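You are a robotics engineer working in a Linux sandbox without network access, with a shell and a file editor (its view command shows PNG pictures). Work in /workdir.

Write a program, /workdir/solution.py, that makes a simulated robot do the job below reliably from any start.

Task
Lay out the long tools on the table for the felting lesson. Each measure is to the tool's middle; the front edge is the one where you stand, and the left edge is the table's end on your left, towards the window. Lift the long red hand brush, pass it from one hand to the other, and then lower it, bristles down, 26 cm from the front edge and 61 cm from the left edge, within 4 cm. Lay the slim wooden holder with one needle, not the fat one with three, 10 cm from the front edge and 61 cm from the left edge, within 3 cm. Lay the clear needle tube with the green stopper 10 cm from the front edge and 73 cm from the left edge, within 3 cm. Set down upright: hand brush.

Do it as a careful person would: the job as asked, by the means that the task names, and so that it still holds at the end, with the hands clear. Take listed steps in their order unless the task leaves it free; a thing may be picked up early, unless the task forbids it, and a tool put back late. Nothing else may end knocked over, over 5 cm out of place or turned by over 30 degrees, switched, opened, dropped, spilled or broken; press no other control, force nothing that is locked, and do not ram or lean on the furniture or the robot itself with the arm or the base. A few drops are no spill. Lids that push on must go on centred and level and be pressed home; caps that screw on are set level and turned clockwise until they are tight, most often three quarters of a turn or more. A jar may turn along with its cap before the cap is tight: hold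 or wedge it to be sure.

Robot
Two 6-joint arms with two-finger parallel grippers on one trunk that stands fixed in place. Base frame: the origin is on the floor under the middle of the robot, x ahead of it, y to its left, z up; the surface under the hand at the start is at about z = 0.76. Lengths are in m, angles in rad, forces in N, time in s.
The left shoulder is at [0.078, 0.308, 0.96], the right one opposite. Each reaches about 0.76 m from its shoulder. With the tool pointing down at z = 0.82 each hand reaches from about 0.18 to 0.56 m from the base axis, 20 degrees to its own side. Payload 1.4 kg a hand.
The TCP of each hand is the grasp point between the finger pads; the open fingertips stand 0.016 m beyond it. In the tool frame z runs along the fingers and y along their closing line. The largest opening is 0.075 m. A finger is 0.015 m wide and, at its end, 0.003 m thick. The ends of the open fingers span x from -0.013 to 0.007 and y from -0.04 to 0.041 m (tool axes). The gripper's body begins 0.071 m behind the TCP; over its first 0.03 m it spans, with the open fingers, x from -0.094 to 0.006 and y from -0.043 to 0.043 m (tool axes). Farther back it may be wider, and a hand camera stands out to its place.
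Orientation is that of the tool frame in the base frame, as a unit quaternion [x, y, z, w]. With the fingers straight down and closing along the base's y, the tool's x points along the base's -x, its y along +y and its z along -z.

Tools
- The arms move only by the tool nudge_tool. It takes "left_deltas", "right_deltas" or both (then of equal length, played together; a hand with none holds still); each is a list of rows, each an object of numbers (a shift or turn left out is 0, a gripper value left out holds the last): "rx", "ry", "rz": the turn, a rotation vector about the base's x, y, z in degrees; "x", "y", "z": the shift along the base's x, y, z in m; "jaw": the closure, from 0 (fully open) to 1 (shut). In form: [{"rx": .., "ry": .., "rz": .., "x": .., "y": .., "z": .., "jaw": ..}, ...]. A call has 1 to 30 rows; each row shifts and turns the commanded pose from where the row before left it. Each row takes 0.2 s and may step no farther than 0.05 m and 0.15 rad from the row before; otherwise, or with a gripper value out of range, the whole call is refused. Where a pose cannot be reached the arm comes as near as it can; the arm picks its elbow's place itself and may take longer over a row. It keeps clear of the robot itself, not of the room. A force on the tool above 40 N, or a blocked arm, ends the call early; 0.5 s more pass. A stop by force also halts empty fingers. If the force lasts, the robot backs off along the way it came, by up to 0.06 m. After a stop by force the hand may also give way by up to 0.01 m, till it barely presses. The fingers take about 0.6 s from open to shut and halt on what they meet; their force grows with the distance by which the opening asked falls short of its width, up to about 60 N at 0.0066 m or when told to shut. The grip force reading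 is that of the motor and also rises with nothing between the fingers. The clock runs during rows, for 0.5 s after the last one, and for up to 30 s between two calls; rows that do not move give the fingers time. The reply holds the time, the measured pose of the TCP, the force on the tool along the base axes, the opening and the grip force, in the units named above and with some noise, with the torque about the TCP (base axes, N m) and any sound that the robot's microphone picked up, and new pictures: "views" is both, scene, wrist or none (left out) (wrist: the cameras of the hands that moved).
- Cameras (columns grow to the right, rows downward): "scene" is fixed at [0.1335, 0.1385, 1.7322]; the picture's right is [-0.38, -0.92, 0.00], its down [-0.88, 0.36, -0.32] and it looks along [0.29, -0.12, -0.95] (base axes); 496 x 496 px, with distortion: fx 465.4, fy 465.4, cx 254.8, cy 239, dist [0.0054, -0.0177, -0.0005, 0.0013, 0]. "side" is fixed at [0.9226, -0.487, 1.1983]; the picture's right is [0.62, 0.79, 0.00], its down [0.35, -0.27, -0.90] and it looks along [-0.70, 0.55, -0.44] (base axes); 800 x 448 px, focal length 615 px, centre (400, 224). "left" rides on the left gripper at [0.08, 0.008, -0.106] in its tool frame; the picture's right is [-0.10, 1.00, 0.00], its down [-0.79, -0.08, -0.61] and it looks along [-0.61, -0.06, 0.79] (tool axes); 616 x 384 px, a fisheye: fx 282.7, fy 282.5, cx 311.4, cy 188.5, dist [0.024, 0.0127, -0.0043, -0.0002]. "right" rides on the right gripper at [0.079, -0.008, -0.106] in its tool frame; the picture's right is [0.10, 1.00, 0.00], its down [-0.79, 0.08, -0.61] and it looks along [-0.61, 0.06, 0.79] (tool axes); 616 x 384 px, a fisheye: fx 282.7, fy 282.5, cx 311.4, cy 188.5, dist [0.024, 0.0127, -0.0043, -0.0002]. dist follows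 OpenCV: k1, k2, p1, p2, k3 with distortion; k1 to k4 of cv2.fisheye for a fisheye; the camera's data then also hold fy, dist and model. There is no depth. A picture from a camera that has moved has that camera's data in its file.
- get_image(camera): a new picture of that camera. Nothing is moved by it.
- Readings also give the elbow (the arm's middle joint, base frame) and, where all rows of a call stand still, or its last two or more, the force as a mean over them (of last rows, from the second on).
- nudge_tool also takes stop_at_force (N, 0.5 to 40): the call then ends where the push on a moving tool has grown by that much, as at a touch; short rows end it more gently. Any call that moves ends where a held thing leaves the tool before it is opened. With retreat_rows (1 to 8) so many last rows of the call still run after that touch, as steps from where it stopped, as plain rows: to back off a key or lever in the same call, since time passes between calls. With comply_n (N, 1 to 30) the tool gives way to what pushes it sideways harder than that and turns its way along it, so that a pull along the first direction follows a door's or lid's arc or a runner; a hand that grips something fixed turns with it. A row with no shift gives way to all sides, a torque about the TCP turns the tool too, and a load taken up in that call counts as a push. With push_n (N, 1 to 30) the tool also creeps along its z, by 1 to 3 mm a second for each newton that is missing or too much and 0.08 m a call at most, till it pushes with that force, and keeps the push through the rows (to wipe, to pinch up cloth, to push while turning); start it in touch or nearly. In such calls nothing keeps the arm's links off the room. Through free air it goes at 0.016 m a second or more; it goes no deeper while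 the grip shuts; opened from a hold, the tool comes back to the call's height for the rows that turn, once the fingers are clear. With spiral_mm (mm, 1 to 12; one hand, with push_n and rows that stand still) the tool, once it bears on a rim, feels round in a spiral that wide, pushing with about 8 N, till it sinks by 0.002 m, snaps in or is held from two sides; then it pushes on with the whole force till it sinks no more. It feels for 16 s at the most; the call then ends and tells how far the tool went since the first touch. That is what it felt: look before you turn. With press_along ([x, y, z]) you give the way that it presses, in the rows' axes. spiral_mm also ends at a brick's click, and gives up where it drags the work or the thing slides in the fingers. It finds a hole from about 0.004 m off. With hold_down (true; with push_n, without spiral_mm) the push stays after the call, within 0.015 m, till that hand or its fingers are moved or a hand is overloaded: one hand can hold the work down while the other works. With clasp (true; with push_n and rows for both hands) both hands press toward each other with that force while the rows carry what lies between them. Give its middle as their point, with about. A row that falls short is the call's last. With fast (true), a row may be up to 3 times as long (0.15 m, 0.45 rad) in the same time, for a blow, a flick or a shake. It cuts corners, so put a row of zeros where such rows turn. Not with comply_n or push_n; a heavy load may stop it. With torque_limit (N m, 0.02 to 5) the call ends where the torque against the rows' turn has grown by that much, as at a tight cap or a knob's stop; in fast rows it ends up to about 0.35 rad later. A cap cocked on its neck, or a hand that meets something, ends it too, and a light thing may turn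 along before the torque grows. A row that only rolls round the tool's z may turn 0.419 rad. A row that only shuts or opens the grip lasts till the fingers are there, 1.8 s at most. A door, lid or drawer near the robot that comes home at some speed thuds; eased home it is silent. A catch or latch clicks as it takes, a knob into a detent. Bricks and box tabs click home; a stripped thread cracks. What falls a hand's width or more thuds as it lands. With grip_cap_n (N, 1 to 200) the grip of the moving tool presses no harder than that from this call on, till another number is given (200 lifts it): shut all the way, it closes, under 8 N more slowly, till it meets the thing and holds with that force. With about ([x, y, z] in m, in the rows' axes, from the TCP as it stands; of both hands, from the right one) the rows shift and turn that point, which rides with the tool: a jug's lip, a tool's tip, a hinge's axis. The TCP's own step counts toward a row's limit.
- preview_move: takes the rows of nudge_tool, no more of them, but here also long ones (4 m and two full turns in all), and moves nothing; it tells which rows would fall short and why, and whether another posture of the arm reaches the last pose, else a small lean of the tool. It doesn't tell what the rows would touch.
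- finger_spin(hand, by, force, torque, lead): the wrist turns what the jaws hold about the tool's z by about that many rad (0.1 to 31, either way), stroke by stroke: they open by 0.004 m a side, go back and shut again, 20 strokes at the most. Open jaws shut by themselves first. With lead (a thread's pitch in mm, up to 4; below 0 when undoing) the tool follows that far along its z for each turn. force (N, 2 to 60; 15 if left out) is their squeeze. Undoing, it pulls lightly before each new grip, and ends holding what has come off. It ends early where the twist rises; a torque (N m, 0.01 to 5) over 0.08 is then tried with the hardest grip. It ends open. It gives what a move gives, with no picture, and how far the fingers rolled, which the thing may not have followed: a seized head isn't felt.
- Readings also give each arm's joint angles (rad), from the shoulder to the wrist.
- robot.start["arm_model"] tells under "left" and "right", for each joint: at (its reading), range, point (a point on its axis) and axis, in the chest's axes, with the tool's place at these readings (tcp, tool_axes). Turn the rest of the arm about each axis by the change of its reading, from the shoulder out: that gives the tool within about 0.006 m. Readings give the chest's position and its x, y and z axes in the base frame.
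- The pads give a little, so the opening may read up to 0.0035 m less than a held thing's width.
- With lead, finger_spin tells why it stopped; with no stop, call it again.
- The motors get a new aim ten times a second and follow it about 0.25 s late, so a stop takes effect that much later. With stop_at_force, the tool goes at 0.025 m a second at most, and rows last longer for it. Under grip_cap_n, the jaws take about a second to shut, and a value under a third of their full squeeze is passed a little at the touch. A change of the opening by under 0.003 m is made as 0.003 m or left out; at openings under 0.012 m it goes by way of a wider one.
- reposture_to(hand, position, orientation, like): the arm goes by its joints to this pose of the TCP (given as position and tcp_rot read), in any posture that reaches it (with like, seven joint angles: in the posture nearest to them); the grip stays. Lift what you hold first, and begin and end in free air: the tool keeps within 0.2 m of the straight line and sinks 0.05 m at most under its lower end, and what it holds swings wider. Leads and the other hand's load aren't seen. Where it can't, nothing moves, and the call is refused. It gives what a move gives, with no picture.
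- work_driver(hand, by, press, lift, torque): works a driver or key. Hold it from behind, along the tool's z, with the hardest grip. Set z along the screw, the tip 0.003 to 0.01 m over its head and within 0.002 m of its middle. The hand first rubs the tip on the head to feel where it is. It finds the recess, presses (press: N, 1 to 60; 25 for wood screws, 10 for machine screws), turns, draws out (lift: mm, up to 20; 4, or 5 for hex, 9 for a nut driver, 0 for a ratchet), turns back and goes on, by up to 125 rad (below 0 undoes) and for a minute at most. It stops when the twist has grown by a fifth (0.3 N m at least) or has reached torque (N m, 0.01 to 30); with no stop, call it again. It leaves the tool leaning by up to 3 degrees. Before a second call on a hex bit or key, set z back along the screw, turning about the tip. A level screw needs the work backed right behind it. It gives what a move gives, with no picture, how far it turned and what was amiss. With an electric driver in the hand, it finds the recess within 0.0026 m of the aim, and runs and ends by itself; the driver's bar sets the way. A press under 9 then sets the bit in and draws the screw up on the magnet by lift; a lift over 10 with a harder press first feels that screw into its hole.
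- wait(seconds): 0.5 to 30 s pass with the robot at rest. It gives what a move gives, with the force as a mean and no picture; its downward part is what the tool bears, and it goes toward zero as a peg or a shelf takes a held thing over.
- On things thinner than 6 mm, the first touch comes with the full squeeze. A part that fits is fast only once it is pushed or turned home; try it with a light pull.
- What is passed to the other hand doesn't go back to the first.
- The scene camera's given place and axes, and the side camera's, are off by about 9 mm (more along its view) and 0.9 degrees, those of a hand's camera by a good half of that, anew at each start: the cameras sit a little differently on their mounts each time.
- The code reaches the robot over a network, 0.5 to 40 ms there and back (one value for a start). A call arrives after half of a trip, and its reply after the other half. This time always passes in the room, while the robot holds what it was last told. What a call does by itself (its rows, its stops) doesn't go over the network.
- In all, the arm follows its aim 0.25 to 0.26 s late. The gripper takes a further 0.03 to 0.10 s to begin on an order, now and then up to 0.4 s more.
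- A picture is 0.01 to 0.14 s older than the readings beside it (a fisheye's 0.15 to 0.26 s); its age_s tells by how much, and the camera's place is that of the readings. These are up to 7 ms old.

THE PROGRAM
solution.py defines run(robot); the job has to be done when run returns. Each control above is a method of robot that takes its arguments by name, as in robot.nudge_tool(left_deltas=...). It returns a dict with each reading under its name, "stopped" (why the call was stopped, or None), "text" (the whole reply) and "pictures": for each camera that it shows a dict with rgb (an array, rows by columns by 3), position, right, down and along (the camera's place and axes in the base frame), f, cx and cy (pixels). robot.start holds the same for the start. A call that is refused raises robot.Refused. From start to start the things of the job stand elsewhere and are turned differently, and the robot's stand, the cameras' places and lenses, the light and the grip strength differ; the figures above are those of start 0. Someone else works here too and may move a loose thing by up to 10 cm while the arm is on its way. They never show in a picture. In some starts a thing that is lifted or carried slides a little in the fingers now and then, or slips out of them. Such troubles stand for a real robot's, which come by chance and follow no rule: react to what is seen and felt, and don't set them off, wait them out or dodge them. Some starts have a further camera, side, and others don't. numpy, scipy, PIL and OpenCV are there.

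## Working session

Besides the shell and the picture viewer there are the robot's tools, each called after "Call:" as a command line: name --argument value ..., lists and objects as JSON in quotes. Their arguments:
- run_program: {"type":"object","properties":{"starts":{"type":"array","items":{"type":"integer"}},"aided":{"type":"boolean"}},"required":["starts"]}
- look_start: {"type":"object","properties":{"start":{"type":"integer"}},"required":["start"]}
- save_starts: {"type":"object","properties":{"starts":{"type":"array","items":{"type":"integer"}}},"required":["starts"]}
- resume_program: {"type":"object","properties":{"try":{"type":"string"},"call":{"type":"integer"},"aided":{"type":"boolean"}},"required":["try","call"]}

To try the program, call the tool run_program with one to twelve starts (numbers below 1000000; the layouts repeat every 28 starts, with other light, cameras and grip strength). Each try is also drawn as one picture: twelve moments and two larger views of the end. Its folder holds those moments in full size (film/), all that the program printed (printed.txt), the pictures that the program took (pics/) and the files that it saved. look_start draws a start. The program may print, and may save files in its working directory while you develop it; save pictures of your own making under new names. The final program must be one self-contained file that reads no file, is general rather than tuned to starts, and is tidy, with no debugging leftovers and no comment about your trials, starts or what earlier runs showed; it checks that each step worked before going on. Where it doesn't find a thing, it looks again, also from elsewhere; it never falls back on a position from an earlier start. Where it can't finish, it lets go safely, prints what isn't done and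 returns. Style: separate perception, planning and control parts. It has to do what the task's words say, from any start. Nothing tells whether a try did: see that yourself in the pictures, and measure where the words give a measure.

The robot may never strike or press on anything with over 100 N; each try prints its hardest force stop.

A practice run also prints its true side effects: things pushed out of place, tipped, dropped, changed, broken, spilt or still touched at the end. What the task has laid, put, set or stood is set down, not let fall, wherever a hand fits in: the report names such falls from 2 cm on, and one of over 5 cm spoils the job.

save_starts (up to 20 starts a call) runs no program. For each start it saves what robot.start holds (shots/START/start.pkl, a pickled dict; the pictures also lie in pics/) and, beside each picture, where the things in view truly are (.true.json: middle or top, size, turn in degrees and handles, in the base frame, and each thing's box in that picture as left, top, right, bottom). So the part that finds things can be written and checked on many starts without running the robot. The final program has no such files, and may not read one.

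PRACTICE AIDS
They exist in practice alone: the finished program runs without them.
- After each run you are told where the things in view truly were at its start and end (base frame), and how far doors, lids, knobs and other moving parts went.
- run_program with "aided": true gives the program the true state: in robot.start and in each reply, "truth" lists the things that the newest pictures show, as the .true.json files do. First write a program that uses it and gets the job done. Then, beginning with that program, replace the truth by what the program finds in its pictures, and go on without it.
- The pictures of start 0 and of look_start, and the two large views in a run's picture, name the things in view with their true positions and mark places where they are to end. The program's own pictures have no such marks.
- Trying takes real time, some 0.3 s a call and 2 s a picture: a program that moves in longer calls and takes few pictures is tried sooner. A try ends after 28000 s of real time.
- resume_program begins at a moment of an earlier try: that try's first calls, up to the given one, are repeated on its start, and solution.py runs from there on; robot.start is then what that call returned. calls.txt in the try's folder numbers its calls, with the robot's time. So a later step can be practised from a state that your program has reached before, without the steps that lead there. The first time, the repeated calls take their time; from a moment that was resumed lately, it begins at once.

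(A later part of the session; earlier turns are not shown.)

Call:
run_program --starts '[565066,959241,386096,579336,432265,594058,438346,626256,537479,663835,937753,150149]'

```text
start 565066: the program ran to its end; ended at 229 s after 126 calls; force stops 0; side effects: none; picture: runs/041_start565066/film.png
truly, at the start (base frame, m): hand brush middle [0.449, 0.136, 0.799], turned 64.0 degrees; craft table top [0.73, -0.15, 0.76], turned -90.0 degrees; slim wooden needle holder middle [0.33, -0.26, 0.766], turned 0.0 degrees; spare needle tube middle [0.426, -0.251, 0.769], turned -90.0 degrees; needle tube stopper middle [0.38, -0.251, 0.769], turned -90.0 degrees; needle peg middle [0.329, -0.304, 0.766], turned 0.0 degrees; short felting needle middle [0.33, -0.325, 0.766], turned 0.0 degrees; spare felting needle middle [0.428, -0.249, 0.764], turned -90.0 degrees; kitchen scale tare button middle [0.564, 0.435, 0.779], slid to -0.0 (shut 0.0, open 0.002); punch cap middle [0.589, -0.277, 0.775], turned -85.0 degrees; lilac wool tuft middle [0.567, 0.35, 0.771]; wooden holder handle middle [0.613, -0.249, 0.773], turned -90.0 degrees; clear needle guard middle [0.618, -0.095, 0.786], slid to -0.0 (shut 0.0, open 0.022); guard lock collar middle [0.626, -0.105, 0.786], turned to -0.0 degrees (shut 0.0, open 60.0); wooden three-needle holder middle [0.645, -0.249, 0.773], turned -90.0 degrees; seven-needle felting punch middle [0.644, -0.131, 0.786], turned 36.0 degrees
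truly, at the end (base frame, m): hand brush middle [0.499, -0.005, 0.799], turned -90.0 degrees; craft table top [0.73, -0.15, 0.76], turned -90.0 degrees; slim wooden needle holder middle [0.329, -0.002, 0.766], turned 90.0 degrees; spare needle tube middle [0.344, -0.122, 0.769], turned -90.0 degrees; needle tube stopper middle [0.298, -0.122, 0.769], turned -90.0 degrees; kitchen scale tare button middle [0.564, 0.435, 0.779], slid to -0.0 (shut 0.0, open 0.002); spare felting needle middle [0.346, -0.123, 0.765], turned -90.0 degrees; spare felting needle middle [0.346, -0.12, 0.764], turned -90.0 degrees; lilac wool tuft middle [0.567, 0.35, 0.771]; punch cap middle [0.589, -0.277, 0.775], turned -85.0 degrees; white foam block middle [0.627, -0.403, 0.77]; wooden holder handle middle [0.613, -0.249, 0.773], turned -90.0 degrees; kitchen scale middle [0.65, 0.49, 0.769], turned -90.0 degrees
truly, parts that move: kitchen scale tare button slides from 0 (shut) to 2 (open) mm: -0 at the start, -0 to -0 on the way, -0 at the end; clear needle guard slides from 0 (shut) to 22 (open) mm: -0 at the start, -0 to -0 on the way, -0 at the end; guard lock collar turns from 0 (shut) to 60 (open) degrees: -0 at the start, -0 to -0 on the way, -0 at the end
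Done: all three tools were seen in their places.

start 959241: the program ran to its end; ended at 285 s after 149 calls; force stops 0; side effects: none; picture: runs/041_start959241/film.png
truly, at the start (base frame, m): hand brush middle [0.535, 0.203, 0.799], turned -100.0 degrees; craft table top [0.78, -0.15, 0.76], turned -90.0 degrees; slim wooden needle holder middle [0.38, -0.26, 0.766], turned 0.0 degrees; spare needle tube middle [0.476, -0.251, 0.769], turned -90.0 degrees; needle peg middle [0.379, -0.304, 0.766], turned 0.0 degrees; short felting needle middle [0.38, -0.325, 0.766], turned 0.0 degrees; needle tube stopper middle [0.43, -0.251, 0.769], turned -90.0 degrees; spare felting needle middle [0.478, -0.249, 0.764], turned -90.0 degrees; spare felting needle middle [0.478, -0.251, 0.765], turned -89.0 degrees; kitchen scale tare button middle [0.614, 0.435, 0.779], slid to -0.0 (shut 0.0, open 0.002); lilac wool tuft middle [0.617, 0.35, 0.771]; punch cap middle [0.639, -0.277, 0.775], turned -85.0 degrees; tool drawer middle [0.499, 0.27, 0.664], slid to 0.0 (shut 0.0, open 0.3); wooden holder handle middle [0.663, -0.249, 0.773], turned -90.0 degrees; kitchen scale middle [0.7, 0.49, 0.769], turned -90.0 degrees; clear needle guard middle [0.668, -0.095, 0.786], slid to -0.0 (shut 0.0, open 0.022)
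truly, at the end (base frame, m): hand brush middle [0.552, -0.005, 0.799], turned 80.0 degrees; craft table top [0.78, -0.15, 0.76], turned -90.0 degrees; slim wooden needle holder middle [0.381, -0.006, 0.766], turned 90.0 degrees; spare needle tube middle [0.395, -0.125, 0.769], turned -89.0 degrees; needle tube stopper middle [0.349, -0.126, 0.769], turned -89.0 degrees; spare felting needle middle [0.397, -0.126, 0.765], turned -89.0 degrees; spare felting needle middle [0.397, -0.123, 0.764], turned -90.0 degrees; kitchen scale tare button middle [0.614, 0.435, 0.779], slid to -0.0 (shut 0.0, open 0.002); lilac wool tuft middle [0.617, 0.35, 0.771]; notions drawer middle [0.499, -0.57, 0.664], slid to 0.0 (shut 0.0, open 0.3); punch cap middle [0.639, -0.277, 0.775], turned -85.0 degrees
truly, parts that move: kitchen scale tare button slides from 0 (shut) to 2 (open) mm: -0 at the start, -0 to -0 on the way, -0 at the end; tool drawer slides from 0 (shut) to 300 (open) mm: 0 at the start, 0 to 0 on the way, 0 at the end; clear needle guard slides from 0 (shut) to 22 (open) mm: -0 at the start, -0 to -0 on the way, -0 at the end; notions drawer slides from 0 (shut) to 300 (open) mm: 0 at the start, 0 to 0 on the way, 0 at the end; guard lock collar turns from 0 (shut) to 60 (open) degrees: -0 at the start, -0 to -0 on the way, -0 at the end
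Done: all three tools were seen in their places.

start 386096: the program ran to its end; ended at 222 s after 119 calls; force stops 0; side effects: none; picture: runs/041_start386096/film.png
truly, at the start (base frame, m): hand brush middle [0.46, 0.14, 0.799], turned 71.0 degrees; craft table top [0.83, -0.1, 0.76], turned -90.0 degrees; slim wooden needle holder middle [0.43, -0.21, 0.766], turned 0.0 degrees; spare needle tube middle [0.526, -0.201, 0.769], turned -90.0 degrees; needle tube stopper middle [0.48, -0.201, 0.769], turned -90.0 degrees; spare felting needle middle [0.528, -0.199, 0.764], turned -90.0 degrees; tool drawer middle [0.549, 0.32, 0.664], slid to 0.0 (shut 0.0, open 0.3); kitchen scale tare button middle [0.664, 0.485, 0.779], slid to -0.0 (shut 0.0, open 0.002)
truly, at the end (base frame, m): hand brush middle [0.6, 0.053, 0.799], turned 110.0 degrees; craft table top [0.83, -0.1, 0.76], turned -90.0 degrees; slim wooden needle holder middle [0.431, 0.053, 0.766], turned 91.0 degrees; spare needle tube middle [0.444, -0.068, 0.769], turned -89.0 degrees; needle tube stopper middle [0.397, -0.069, 0.769], turned -90.0 degrees; spare felting needle middle [0.445, -0.065, 0.765], turned -89.0 degrees
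truly, parts that move: tool drawer slides from 0 (shut) to 300 (open) mm: 0 at the start, 0 to 0 on the way, 0 at the end; kitchen scale tare button slides from 0 (shut) to 2 (open) mm: -0 at the start, -0 to -0 on the way, -0 at the end; clear needle guard slides from 0 (shut) to 22 (open) mm: -0 at the start, -0 to -0 on the way, -0 at the end; guard lock collar turns from 0 (shut) to 60 (open) degrees: -0 at the start, -0 to -0 on the way, -0 at the end
Done: all three tools were seen in their places.

start 579336: the program ran to its end; ended at 209 s after 111 calls; force stops 0; side effects: none; picture: runs/041_start579336/film.png
truly, at the start (base frame, m): hand brush middle [0.437, 0.12, 0.799], turned -95.0 degrees; craft table top [0.78, -0.1, 0.76], turned -90.0 degrees; slim wooden needle holder middle [0.38, -0.21, 0.766], turned 0.0 degrees; spare needle tube middle [0.476, -0.201, 0.769], turned -90.0 degrees; needle tube stopper middle [0.43, -0.201, 0.769], turned -90.0 degrees; spare felting needle middle [0.478, -0.199, 0.764], turned -90.0 degrees; kitchen scale tare button middle [0.614, 0.485, 0.779], slid to -0.0 (shut 0.0, open 0.002); lilac wool tuft middle [0.617, 0.4, 0.771]; tool drawer middle [0.499, 0.32, 0.664], slid to 0.0 (shut 0.0, open 0.3); punch cap middle [0.639, -0.227, 0.775], turned -85.0 degrees
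truly, at the end (base frame, m): hand brush middle [0.552, 0.045, 0.799], turned -79.0 degrees; craft table top [0.78, -0.1, 0.76], turned -90.0 degrees; slim wooden needle holder middle [0.378, 0.048, 0.766], turned 90.0 degrees; spare needle tube middle [0.392, -0.073, 0.769], turned -89.0 degrees; needle tube stopper middle [0.345, -0.074, 0.769], turned -89.0 degrees; kitchen scale tare button middle [0.614, 0.485, 0.779], slid to -0.0 (shut 0.0, open 0.002); notions drawer middle [0.499, -0.52, 0.664], slid to 0.0 (shut 0.0, open 0.3); spare felting needle middle [0.393, -0.072, 0.764], turned -90.0 degrees; lilac wool tuft middle [0.617, 0.4, 0.771]; tool drawer middle [0.499, 0.32, 0.664], slid to 0.0 (shut 0.0, open 0.3)
truly, parts that move: kitchen scale tare button slides from 0 (shut) to 2 (open) mm: -0 at the start, -0 to -0 on the way, -0 at the end; tool drawer slides from 0 (shut) to 300 (open) mm: 0 at the start, 0 to 0 on the way, 0 at the end; notions drawer slides from 0 (shut) to 300 (open) mm: 0 at the start, 0 to 0 on the way, 0 at the end; clear needle guard slides from 0 (shut) to 22 (open) mm: -0 at the start, -0 to -0 on the way, -0 at the end; guard lock collar turns from 0 (shut) to 60 (open) degrees: -0 at the start, -0 to -0 on the way, -0 at the end
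Done: all three tools were seen in their places.

start 432265: the program ran to its end; ended at 222 s after 117 calls; force stops 0; side effects: none; picture: runs/041_start432265/film.png
truly, at the start (base frame, m): hand brush middle [0.452, 0.022, 0.799], turned 91.0 degrees; craft table top [0.78, -0.15, 0.76], turned -90.0 degrees; slim wooden needle holder middle [0.38, -0.26, 0.766], turned 0.0 degrees; spare needle tube middle [0.476, -0.251, 0.769], turned -90.0 degrees; needle peg middle [0.379, -0.304, 0.766], turned 0.0 degrees; short felting needle middle [0.38, -0.325, 0.766], turned 0.0 degrees; needle tube stopper middle [0.43, -0.251, 0.769], turned -90.0 degrees; spare felting needle middle [0.478, -0.251, 0.765], turned -89.0 degrees; spare felting needle middle [0.478, -0.249, 0.764], turned -90.0 degrees; punch cap middle [0.639, -0.277, 0.775], turned -85.0 degrees; kitchen scale tare button middle [0.614, 0.435, 0.779], slid to -0.0 (shut 0.0, open 0.002); wooden holder handle middle [0.663, -0.249, 0.773], turned -90.0 degrees; lilac wool tuft middle [0.617, 0.35, 0.771]; tool drawer middle [0.499, 0.27, 0.664], slid to 0.0 (shut 0.0, open 0.3); white foam block middle [0.677, -0.403, 0.77]; wooden three-needle holder middle [0.695, -0.249, 0.773], turned -90.0 degrees
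truly, at the end (base frame, m): hand brush middle [0.55, -0.003, 0.799], turned 80.0 degrees; craft table top [0.78, -0.15, 0.76], turned -90.0 degrees; slim wooden needle holder middle [0.38, -0.004, 0.766], turned 90.0 degrees; spare needle tube middle [0.394, -0.123, 0.769], turned -90.0 degrees; needle tube stopper middle [0.347, -0.123, 0.769], turned -90.0 degrees; spare felting needle middle [0.396, -0.124, 0.765], turned -90.0 degrees; spare felting needle middle [0.396, -0.121, 0.764], turned -90.0 degrees; kitchen scale tare button middle [0.614, 0.435, 0.779], slid to -0.0 (shut 0.0, open 0.002); lilac wool tuft middle [0.617, 0.35, 0.771]; notions drawer middle [0.499, -0.57, 0.664], slid to 0.0 (shut 0.0, open 0.3); punch cap middle [0.639, -0.277, 0.775], turned -85.0 degrees
truly, parts that move: kitchen scale tare button slides from 0 (shut) to 2 (open) mm: -0 at the start, -0 to -0 on the way, -0 at the end; tool drawer slides from 0 (shut) to 300 (open) mm: 0 at the start, 0 to 0 on the way, 0 at the end; notions drawer slides from 0 (shut) to 300 (open) mm: 0 at the start, 0 to 0 on the way, 0 at the end; clear needle guard slides from 0 (shut) to 22 (open) mm: -0 at the start, -0 to -0 on the way, -0 at the end; guard lock collar turns from 0 (shut) to 60 (open) degrees: -0 at the start, -0 to -0 on the way, -0 at the end
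Done: all three tools were seen in their places.

start 594058: the program ran to its end; ended at 230 s after 132 calls; force stops 0; side effects: none; picture: runs/041_start594058/film.png
truly, at the start (base frame, m): hand brush middle [0.392, 0.079, 0.799], turned 3.0 degrees; craft table top [0.78, -0.05, 0.76], turned -90.0 degrees; slim wooden needle holder middle [0.38, -0.16, 0.766], turned 0.0 degrees; spare needle tube middle [0.476, -0.151, 0.769], turned -90.0 degrees; needle peg middle [0.379, -0.204, 0.766], turned 0.0 degrees; short felting needle middle [0.38, -0.225, 0.766], turned 0.0 degrees; needle tube stopper middle [0.43, -0.151, 0.769], turned -90.0 degrees; spare felting needle middle [0.478, -0.149, 0.764], turned -90.0 degrees; spare felting needle middle [0.478, -0.151, 0.765], turned -89.0 degrees; punch cap middle [0.639, -0.177, 0.775], turned -85.0 degrees; wooden holder handle middle [0.663, -0.149, 0.773], turned -90.0 degrees; lilac wool tuft middle [0.617, 0.45, 0.771]; kitchen scale tare button middle [0.614, 0.535, 0.779], slid to -0.0 (shut 0.0, open 0.002); tool drawer middle [0.499, 0.37, 0.664], slid to 0.0 (shut 0.0, open 0.3); clear needle guard middle [0.668, 0.005, 0.786], slid to -0.0 (shut 0.0, open 0.022); guard lock collar middle [0.676, -0.005, 0.786], turned to -0.0 degrees (shut 0.0, open 60.0)
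truly, at the end (base frame, m): hand brush middle [0.549, 0.108, 0.799], turned 90.0 degrees; slim wooden needle holder middle [0.384, 0.106, 0.766], turned 90.0 degrees; spare needle tube middle [0.395, -0.015, 0.769], turned -90.0 degrees; notions drawer middle [0.499, -0.47, 0.664], slid to 0.0 (shut 0.0, open 0.3); tool drawer middle [0.499, 0.37, 0.664], slid to 0.0 (shut 0.0, open 0.3); lilac wool tuft middle [0.617, 0.45, 0.771]; kitchen scale tare button middle [0.614, 0.535, 0.779], slid to -0.0 (shut 0.0, open 0.002); needle tube stopper middle [0.349, -0.015, 0.769], turned -90.0 degrees; needle peg middle [0.427, 0.105, 0.766], turned 90.0 degrees; short felting needle middle [0.448, 0.106, 0.766], turned 90.0 degrees; spare felting needle middle [0.397, -0.017, 0.765], turned 91.0 degrees
truly, parts that move: kitchen scale tare button slides from 0 (shut) to 2 (open) mm: -0 at the start, -0 to -0 on the way, -0 at the end; tool drawer slides from 0 (shut) to 300 (open) mm: 0 at the start, 0 to 0 on the way, 0 at the end; clear needle guard slides from 0 (shut) to 22 (open) mm: -0 at the start, -0 to -0 on the way, -0 at the end; guard lock collar turns from 0 (shut) to 60 (open) degrees: -0 at the start, -0 to -0 on the way, -0 at the end; notions drawer slides from 0 (shut) to 300 (open) mm: 0 at the start, 0 to 0 on the way, 0 at the end
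Done: all three tools were seen in their places.

start 438346: the program ran to its end; ended at 219 s after 123 calls; force stops 0; side effects: none; picture: runs/041_start438346/film.png
truly, at the start (base frame, m): hand brush middle [0.467, 0.044, 0.799], turned 34.0 degrees; craft table top [0.78, -0.1, 0.76], turned -90.0 degrees; slim wooden needle holder middle [0.38, -0.21, 0.766], turned 0.0 degrees; spare needle tube middle [0.476, -0.201, 0.769], turned -90.0 degrees; needle peg middle [0.379, -0.254, 0.766], turned 0.0 degrees; short felting needle middle [0.38, -0.275, 0.766], turned 0.0 degrees; needle tube stopper middle [0.43, -0.201, 0.769], turned -90.0 degrees; spare felting needle middle [0.478, -0.201, 0.765], turned -89.0 degrees; spare felting needle middle [0.478, -0.199, 0.764], turned -90.0 degrees; punch cap middle [0.639, -0.227, 0.775], turned -85.0 degrees; wooden holder handle middle [0.663, -0.199, 0.773], turned -90.0 degrees; kitchen scale tare button middle [0.614, 0.485, 0.779], slid to -0.0 (shut 0.0, open 0.002); lilac wool tuft middle [0.617, 0.4, 0.771]; tool drawer middle [0.499, 0.32, 0.664], slid to 0.0 (shut 0.0, open 0.3); wooden three-needle holder middle [0.695, -0.199, 0.773], turned -90.0 degrees; clear needle guard middle [0.668, -0.045, 0.786], slid to -0.0 (shut 0.0, open 0.022)
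truly, at the end (base frame, m): hand brush middle [0.549, 0.054, 0.799], turned 90.0 degrees; craft table top [0.78, -0.1, 0.76], turned -90.0 degrees; slim wooden needle holder middle [0.377, 0.052, 0.766], turned 90.0 degrees; spare needle tube middle [0.394, -0.066, 0.769], turned -90.0 degrees; kitchen scale tare button middle [0.614, 0.485, 0.779], slid to -0.0 (shut 0.0, open 0.002); needle tube stopper middle [0.347, -0.066, 0.769], turned -90.0 degrees; lilac wool tuft middle [0.617, 0.4, 0.771]; spare felting needle middle [0.395, -0.066, 0.765], turned -90.0 degrees; spare felting needle middle [0.395, -0.064, 0.764], turned -90.0 degrees; notions drawer middle [0.499, -0.52, 0.664], slid to 0.0 (shut 0.0, open 0.3); tool drawer middle [0.499, 0.32, 0.664], slid to 0.0 (shut 0.0, open 0.3)
truly, parts that move: kitchen scale tare button slides from 0 (shut) to 2 (open) mm: -0 at the start, -0 to -0 on the way, -0 at the end; tool drawer slides from 0 (shut) to 300 (open) mm: 0 at the start, 0 to 0 on the way, 0 at the end; clear needle guard slides from 0 (shut) to 22 (open) mm: -0 at the start, -0 to -0 on the way, -0 at the end; notions drawer slides from 0 (shut) to 300 (open) mm: 0 at the start, 0 to 0 on the way, 0 at the end; guard lock collar turns from 0 (shut) to 60 (open) degrees: -0 at the start, -0 to -0 on the way, -0 at the end
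Done: all three tools were seen in their places.

start 626256: the program ran to its end; ended at 229 s after 125 calls; force stops 0; side effects: none; picture: runs/041_start626256/film.png
truly, at the start (base frame, m): hand brush middle [0.463, 0.186, 0.799], turned 117.0 degrees; craft table top [0.78, -0.1, 0.76], turned -90.0 degrees; slim wooden needle holder middle [0.38, -0.21, 0.766], turned 0.0 degrees; spare needle tube middle [0.476, -0.201, 0.769], turned -90.0 degrees; needle peg middle [0.379, -0.254, 0.766], turned 0.0 degrees; needle tube stopper middle [0.43, -0.201, 0.769], turned -90.0 degrees; spare felting needle middle [0.478, -0.199, 0.764], turned -90.0 degrees; spare felting needle middle [0.478, -0.201, 0.765], turned -89.0 degrees; kitchen scale tare button middle [0.614, 0.485, 0.779], slid to -0.0 (shut 0.0, open 0.002); lilac wool tuft middle [0.617, 0.4, 0.771]; tool drawer middle [0.499, 0.32, 0.664], slid to 0.0 (shut 0.0, open 0.3); kitchen scale middle [0.7, 0.54, 0.769], turned -90.0 degrees; yellow wool tuft middle [0.671, 0.33, 0.769]; punch cap middle [0.639, -0.227, 0.775], turned -85.0 degrees; wooden holder handle middle [0.663, -0.199, 0.773], turned -90.0 degrees
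truly, at the end (base frame, m): hand brush middle [0.549, 0.057, 0.799], turned 80.0 degrees; craft table top [0.78, -0.1, 0.76], turned -90.0 degrees; slim wooden needle holder middle [0.375, 0.057, 0.766], turned 90.0 degrees; spare needle tube middle [0.393, -0.061, 0.769], turned -90.0 degrees; kitchen scale tare button middle [0.614, 0.485, 0.779], slid to -0.0 (shut 0.0, open 0.002); lilac wool tuft middle [0.617, 0.4, 0.771]; needle tube stopper middle [0.346, -0.061, 0.769], turned -90.0 degrees; notions drawer middle [0.499, -0.52, 0.664], slid to 0.0 (shut 0.0, open 0.3); tool drawer middle [0.499, 0.32, 0.664], slid to 0.0 (shut 0.0, open 0.3); spare felting needle middle [0.395, -0.062, 0.765], turned -90.0 degrees
truly, parts that move: kitchen scale tare button slides from 0 (shut) to 2 (open) mm: -0 at the start, -0 to -0 on the way, -0 at the end; tool drawer slides from 0 (shut) to 300 (open) mm: 0 at the start, 0 to 0 on the way, 0 at the end; notions drawer slides from 0 (shut) to 300 (open) mm: 0 at the start, 0 to 0 on the way, 0 at the end; clear needle guard slides from 0 (shut) to 22 (open) mm: -0 at the start, -0 to -0 on the way, -0 at the end; guard lock collar turns from 0 (shut) to 60 (open) degrees: -0 at the start, -0 to -0 on the way, -0 at the end
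Done: all three tools were seen in their places.

start 537479: the program ran to its end; ended at 219 s after 118 calls; force stops 0; side effects: none; picture: runs/041_start537479/film.png
truly, at the start (base frame, m): hand brush middle [0.439, 0.107, 0.799], turned -68.0 degrees; craft table top [0.78, -0.1, 0.76], turned -90.0 degrees; slim wooden needle holder middle [0.38, -0.21, 0.766], turned 0.0 degrees; spare needle tube middle [0.476, -0.201, 0.769], turned -90.0 degrees; needle peg middle [0.379, -0.254, 0.766], turned 0.0 degrees; short felting needle middle [0.38, -0.275, 0.766], turned 0.0 degrees; needle tube stopper middle [0.43, -0.201, 0.769], turned -90.0 degrees; spare felting needle middle [0.478, -0.201, 0.765], turned -89.0 degrees; spare felting needle middle [0.478, -0.199, 0.764], turned -90.0 degrees; punch cap middle [0.639, -0.227, 0.775], turned -85.0 degrees; wooden holder handle middle [0.663, -0.199, 0.773], turned -90.0 degrees; kitchen scale tare button middle [0.614, 0.485, 0.779], slid to -0.0 (shut 0.0, open 0.002); lilac wool tuft middle [0.617, 0.4, 0.771]; tool drawer middle [0.499, 0.32, 0.664], slid to 0.0 (shut 0.0, open 0.3); wooden three-needle holder middle [0.695, -0.199, 0.773], turned -90.0 degrees; clear needle guard middle [0.668, -0.045, 0.786], slid to -0.0 (shut 0.0, open 0.022)
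truly, at the end (base frame, m): hand brush middle [0.549, 0.049, 0.799], turned -100.0 degrees; craft table top [0.78, -0.1, 0.76], turned -90.0 degrees; slim wooden needle holder middle [0.377, 0.049, 0.766], turned 90.0 degrees; spare needle tube middle [0.396, -0.068, 0.769], turned -90.0 degrees; kitchen scale tare button middle [0.614, 0.485, 0.779], slid to -0.0 (shut 0.0, open 0.002); needle tube stopper middle [0.349, -0.069, 0.769], turned -90.0 degrees; lilac wool tuft middle [0.617, 0.4, 0.771]; notions drawer middle [0.499, -0.52, 0.664], slid to 0.0 (shut 0.0, open 0.3); spare felting needle middle [0.397, -0.069, 0.765], turned -89.0 degrees; spare felting needle middle [0.397, -0.067, 0.764], turned -89.0 degrees; tool drawer middle [0.499, 0.32, 0.664], slid to 0.0 (shut 0.0, open 0.3)
truly, parts that move: kitchen scale tare button slides from 0 (shut) to 2 (open) mm: -0 at the start, -0 to -0 on the way, -0 at the end; tool drawer slides from 0 (shut) to 300 (open) mm: 0 at the start, 0 to 0 on the way, 0 at the end; clear needle guard slides from 0 (shut) to 22 (open) mm: -0 at the start, -0 to -0 on the way, -0 at the end; notions drawer slides from 0 (shut) to 300 (open) mm: 0 at the start, 0 to 0 on the way, 0 at the end; guard lock collar turns from 0 (shut) to 60 (open) degrees: -0 at the start, -0 to -0 on the way, -0 at the end
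Done: all three tools were seen in their places.

start 663835: the program ran to its end; ended at 217 s after 118 calls; force stops 0; side effects: none; picture: runs/041_start663835/film.png
truly, at the start (base frame, m): hand brush middle [0.525, 0.206, 0.799], turned -54.0 degrees; craft table top [0.83, -0.15, 0.76], turned -90.0 degrees; slim wooden needle holder middle [0.43, -0.26, 0.766], turned 0.0 degrees; spare needle tube middle [0.526, -0.251, 0.769], turned -90.0 degrees; needle peg middle [0.429, -0.304, 0.766], turned 0.0 degrees; short felting needle middle [0.43, -0.325, 0.766], turned 0.0 degrees; needle tube stopper middle [0.48, -0.251, 0.769], turned -90.0 degrees; spare felting needle middle [0.528, -0.249, 0.764], turned -90.0 degrees; spare felting needle middle [0.528, -0.251, 0.765], turned -89.0 degrees; kitchen scale tare button middle [0.664, 0.435, 0.779], slid to -0.0 (shut 0.0, open 0.002); punch cap middle [0.689, -0.277, 0.775], turned -85.0 degrees
truly, at the end (base frame, m): hand brush middle [0.602, -0.005, 0.799], turned -111.0 degrees; craft table top [0.83, -0.15, 0.76], turned -90.0 degrees; slim wooden needle holder middle [0.432, -0.005, 0.766], turned 90.0 degrees; spare needle tube middle [0.445, -0.125, 0.769], turned -90.0 degrees; needle tube stopper middle [0.398, -0.125, 0.769], turned -90.0 degrees; spare felting needle middle [0.446, -0.124, 0.765], turned -89.0 degrees; spare felting needle middle [0.447, -0.122, 0.764], turned -89.0 degrees
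truly, parts that move: kitchen scale tare button slides from 0 (shut) to 2 (open) mm: -0 at the start, -0 to -0 on the way, -0 at the end; clear needle guard slides from 0 (shut) to 22 (open) mm: -0 at the start, -0 to -0 on the way, -0 at the end; guard lock collar turns from 0 (shut) to 60 (open) degrees: -0 at the start, -0 to -0 on the way, -0 at the end; tool drawer slides from 0 (shut) to 300 (open) mm: 0 at the start, 0 to 0 on the way, 0 at the end
Done: all three tools were seen in their places.

start 937753: the program ran to its end; ended at 225 s after 126 calls; force stops 0; side effects: none; picture: runs/041_start937753/film.png
truly, at the start (base frame, m): hand brush middle [0.383, -0.053, 0.799], turned 46.0 degrees; craft table top [0.78, -0.15, 0.76], turned -90.0 degrees; slim wooden needle holder middle [0.38, -0.26, 0.766], turned 0.0 degrees; spare needle tube middle [0.476, -0.251, 0.769], turned -90.0 degrees; needle peg middle [0.379, -0.304, 0.766], turned 0.0 degrees; short felting needle middle [0.38, -0.325, 0.766], turned 0.0 degrees; needle tube stopper middle [0.43, -0.251, 0.769], turned -90.0 degrees; spare felting needle middle [0.478, -0.249, 0.764], turned -90.0 degrees; spare felting needle middle [0.478, -0.251, 0.765], turned -89.0 degrees; punch cap middle [0.639, -0.277, 0.775], turned -85.0 degrees; wooden holder handle middle [0.663, -0.249, 0.773], turned -90.0 degrees
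truly, at the end (base frame, m): hand brush middle [0.552, -0.001, 0.799], turned 100.0 degrees; craft table top [0.78, -0.15, 0.76], turned -90.0 degrees; slim wooden needle holder middle [0.381, -0.003, 0.766], turned 90.0 degrees; spare needle tube middle [0.394, -0.123, 0.769], turned -90.0 degrees; needle tube stopper middle [0.348, -0.123, 0.769], turned -90.0 degrees; spare felting needle middle [0.396, -0.124, 0.765], turned -90.0 degrees; spare felting needle middle [0.396, -0.121, 0.764], turned -90.0 degrees; kitchen scale tare button middle [0.614, 0.435, 0.779], slid to -0.0 (shut 0.0, open 0.002); lilac wool tuft middle [0.617, 0.35, 0.771]; notions drawer middle [0.499, -0.57, 0.664], slid to 0.0 (shut 0.0, open 0.3); punch cap middle [0.639, -0.277, 0.775], turned -85.0 degrees
truly, parts that move: kitchen scale tare button slides from 0 (shut) to 2 (open) mm: -0 at the start, -0 to -0 on the way, -0 at the end; notions drawer slides from 0 (shut) to 300 (open) mm: 0 at the start, 0 to 0 on the way, 0 at the end; tool drawer slides from 0 (shut) to 300 (open) mm: 0 at the start, 0 to 0 on the way, 0 at the end; clear needle guard slides from 0 (shut) to 22 (open) mm: -0 at the start, -0 to -0 on the way, -0 at the end; guard lock collar turns from 0 (shut) to 60 (open) degrees: -0 at the start, -0 to -0 on the way, -0 at the end
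Done: all three tools were seen in their places.

start 150149: the program ran to its end; ended at 218 s after 118 calls; force stops 0; side effects: none; picture: runs/041_start150149/film.png
truly, at the start (base frame, m): hand brush middle [0.459, 0.141, 0.799], turned 64.0 degrees; craft table top [0.78, -0.1, 0.76], turned -90.0 degrees; slim wooden needle holder middle [0.38, -0.21, 0.766], turned 0.0 degrees; spare needle tube middle [0.476, -0.201, 0.769], turned -90.0 degrees; needle peg middle [0.379, -0.254, 0.766], turned 0.0 degrees; needle tube stopper middle [0.43, -0.201, 0.769], turned -90.0 degrees; spare felting needle middle [0.478, -0.199, 0.764], turned -90.0 degrees; spare felting needle middle [0.478, -0.201, 0.765], turned -89.0 degrees; kitchen scale tare button middle [0.614, 0.485, 0.779], slid to -0.0 (shut 0.0, open 0.002); lilac wool tuft middle [0.617, 0.4, 0.771]; tool drawer middle [0.499, 0.32, 0.664], slid to 0.0 (shut 0.0, open 0.3); punch cap middle [0.639, -0.227, 0.775], turned -85.0 degrees; wooden holder handle middle [0.663, -0.199, 0.773], turned -90.0 degrees
truly, at the end (base frame, m): hand brush middle [0.552, 0.052, 0.799], turned 90.0 degrees; craft table top [0.78, -0.1, 0.76], turned -90.0 degrees; slim wooden needle holder middle [0.38, 0.05, 0.766], turned 90.0 degrees; spare needle tube middle [0.394, -0.069, 0.769], turned -90.0 degrees; kitchen scale tare button middle [0.614, 0.485, 0.779], slid to -0.0 (shut 0.0, open 0.002); needle tube stopper middle [0.348, -0.069, 0.769], turned -90.0 degrees; lilac wool tuft middle [0.617, 0.4, 0.771]; notions drawer middle [0.499, -0.52, 0.664], slid to 0.0 (shut 0.0, open 0.3); spare felting needle middle [0.396, -0.07, 0.765], turned -90.0 degrees; spare felting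 needle middle [0.396, -0.067, 0.764], turned -90.0 degrees; tool drawer middle [0.499, 0.32, 0.664], slid to 0.0 (shut 0.0, open 0.3)
truly, parts that move: kitchen scale tare button slides from 0 (shut) to 2 (open) mm: -0 at the start, -0 to -0 on the way, -0 at the end; tool drawer slides from 0 (shut) to 300 (open) mm: 0 at the start, 0 to 0 on the way, 0 at the end; notions drawer slides from 0 (shut) to 300 (open) mm: 0 at the start, 0 to 0 on the way, 0 at the end; clear needle guard slides from 0 (shut) to 22 (open) mm: -0 at the start, -0 to -0 on the way, -0 at the end; guard lock collar turns from 0 (shut) to 60 (open) degrees: -0 at the start, -0 to -0 on the way, -0 at the end
Done: all three tools were seen in their places.
```

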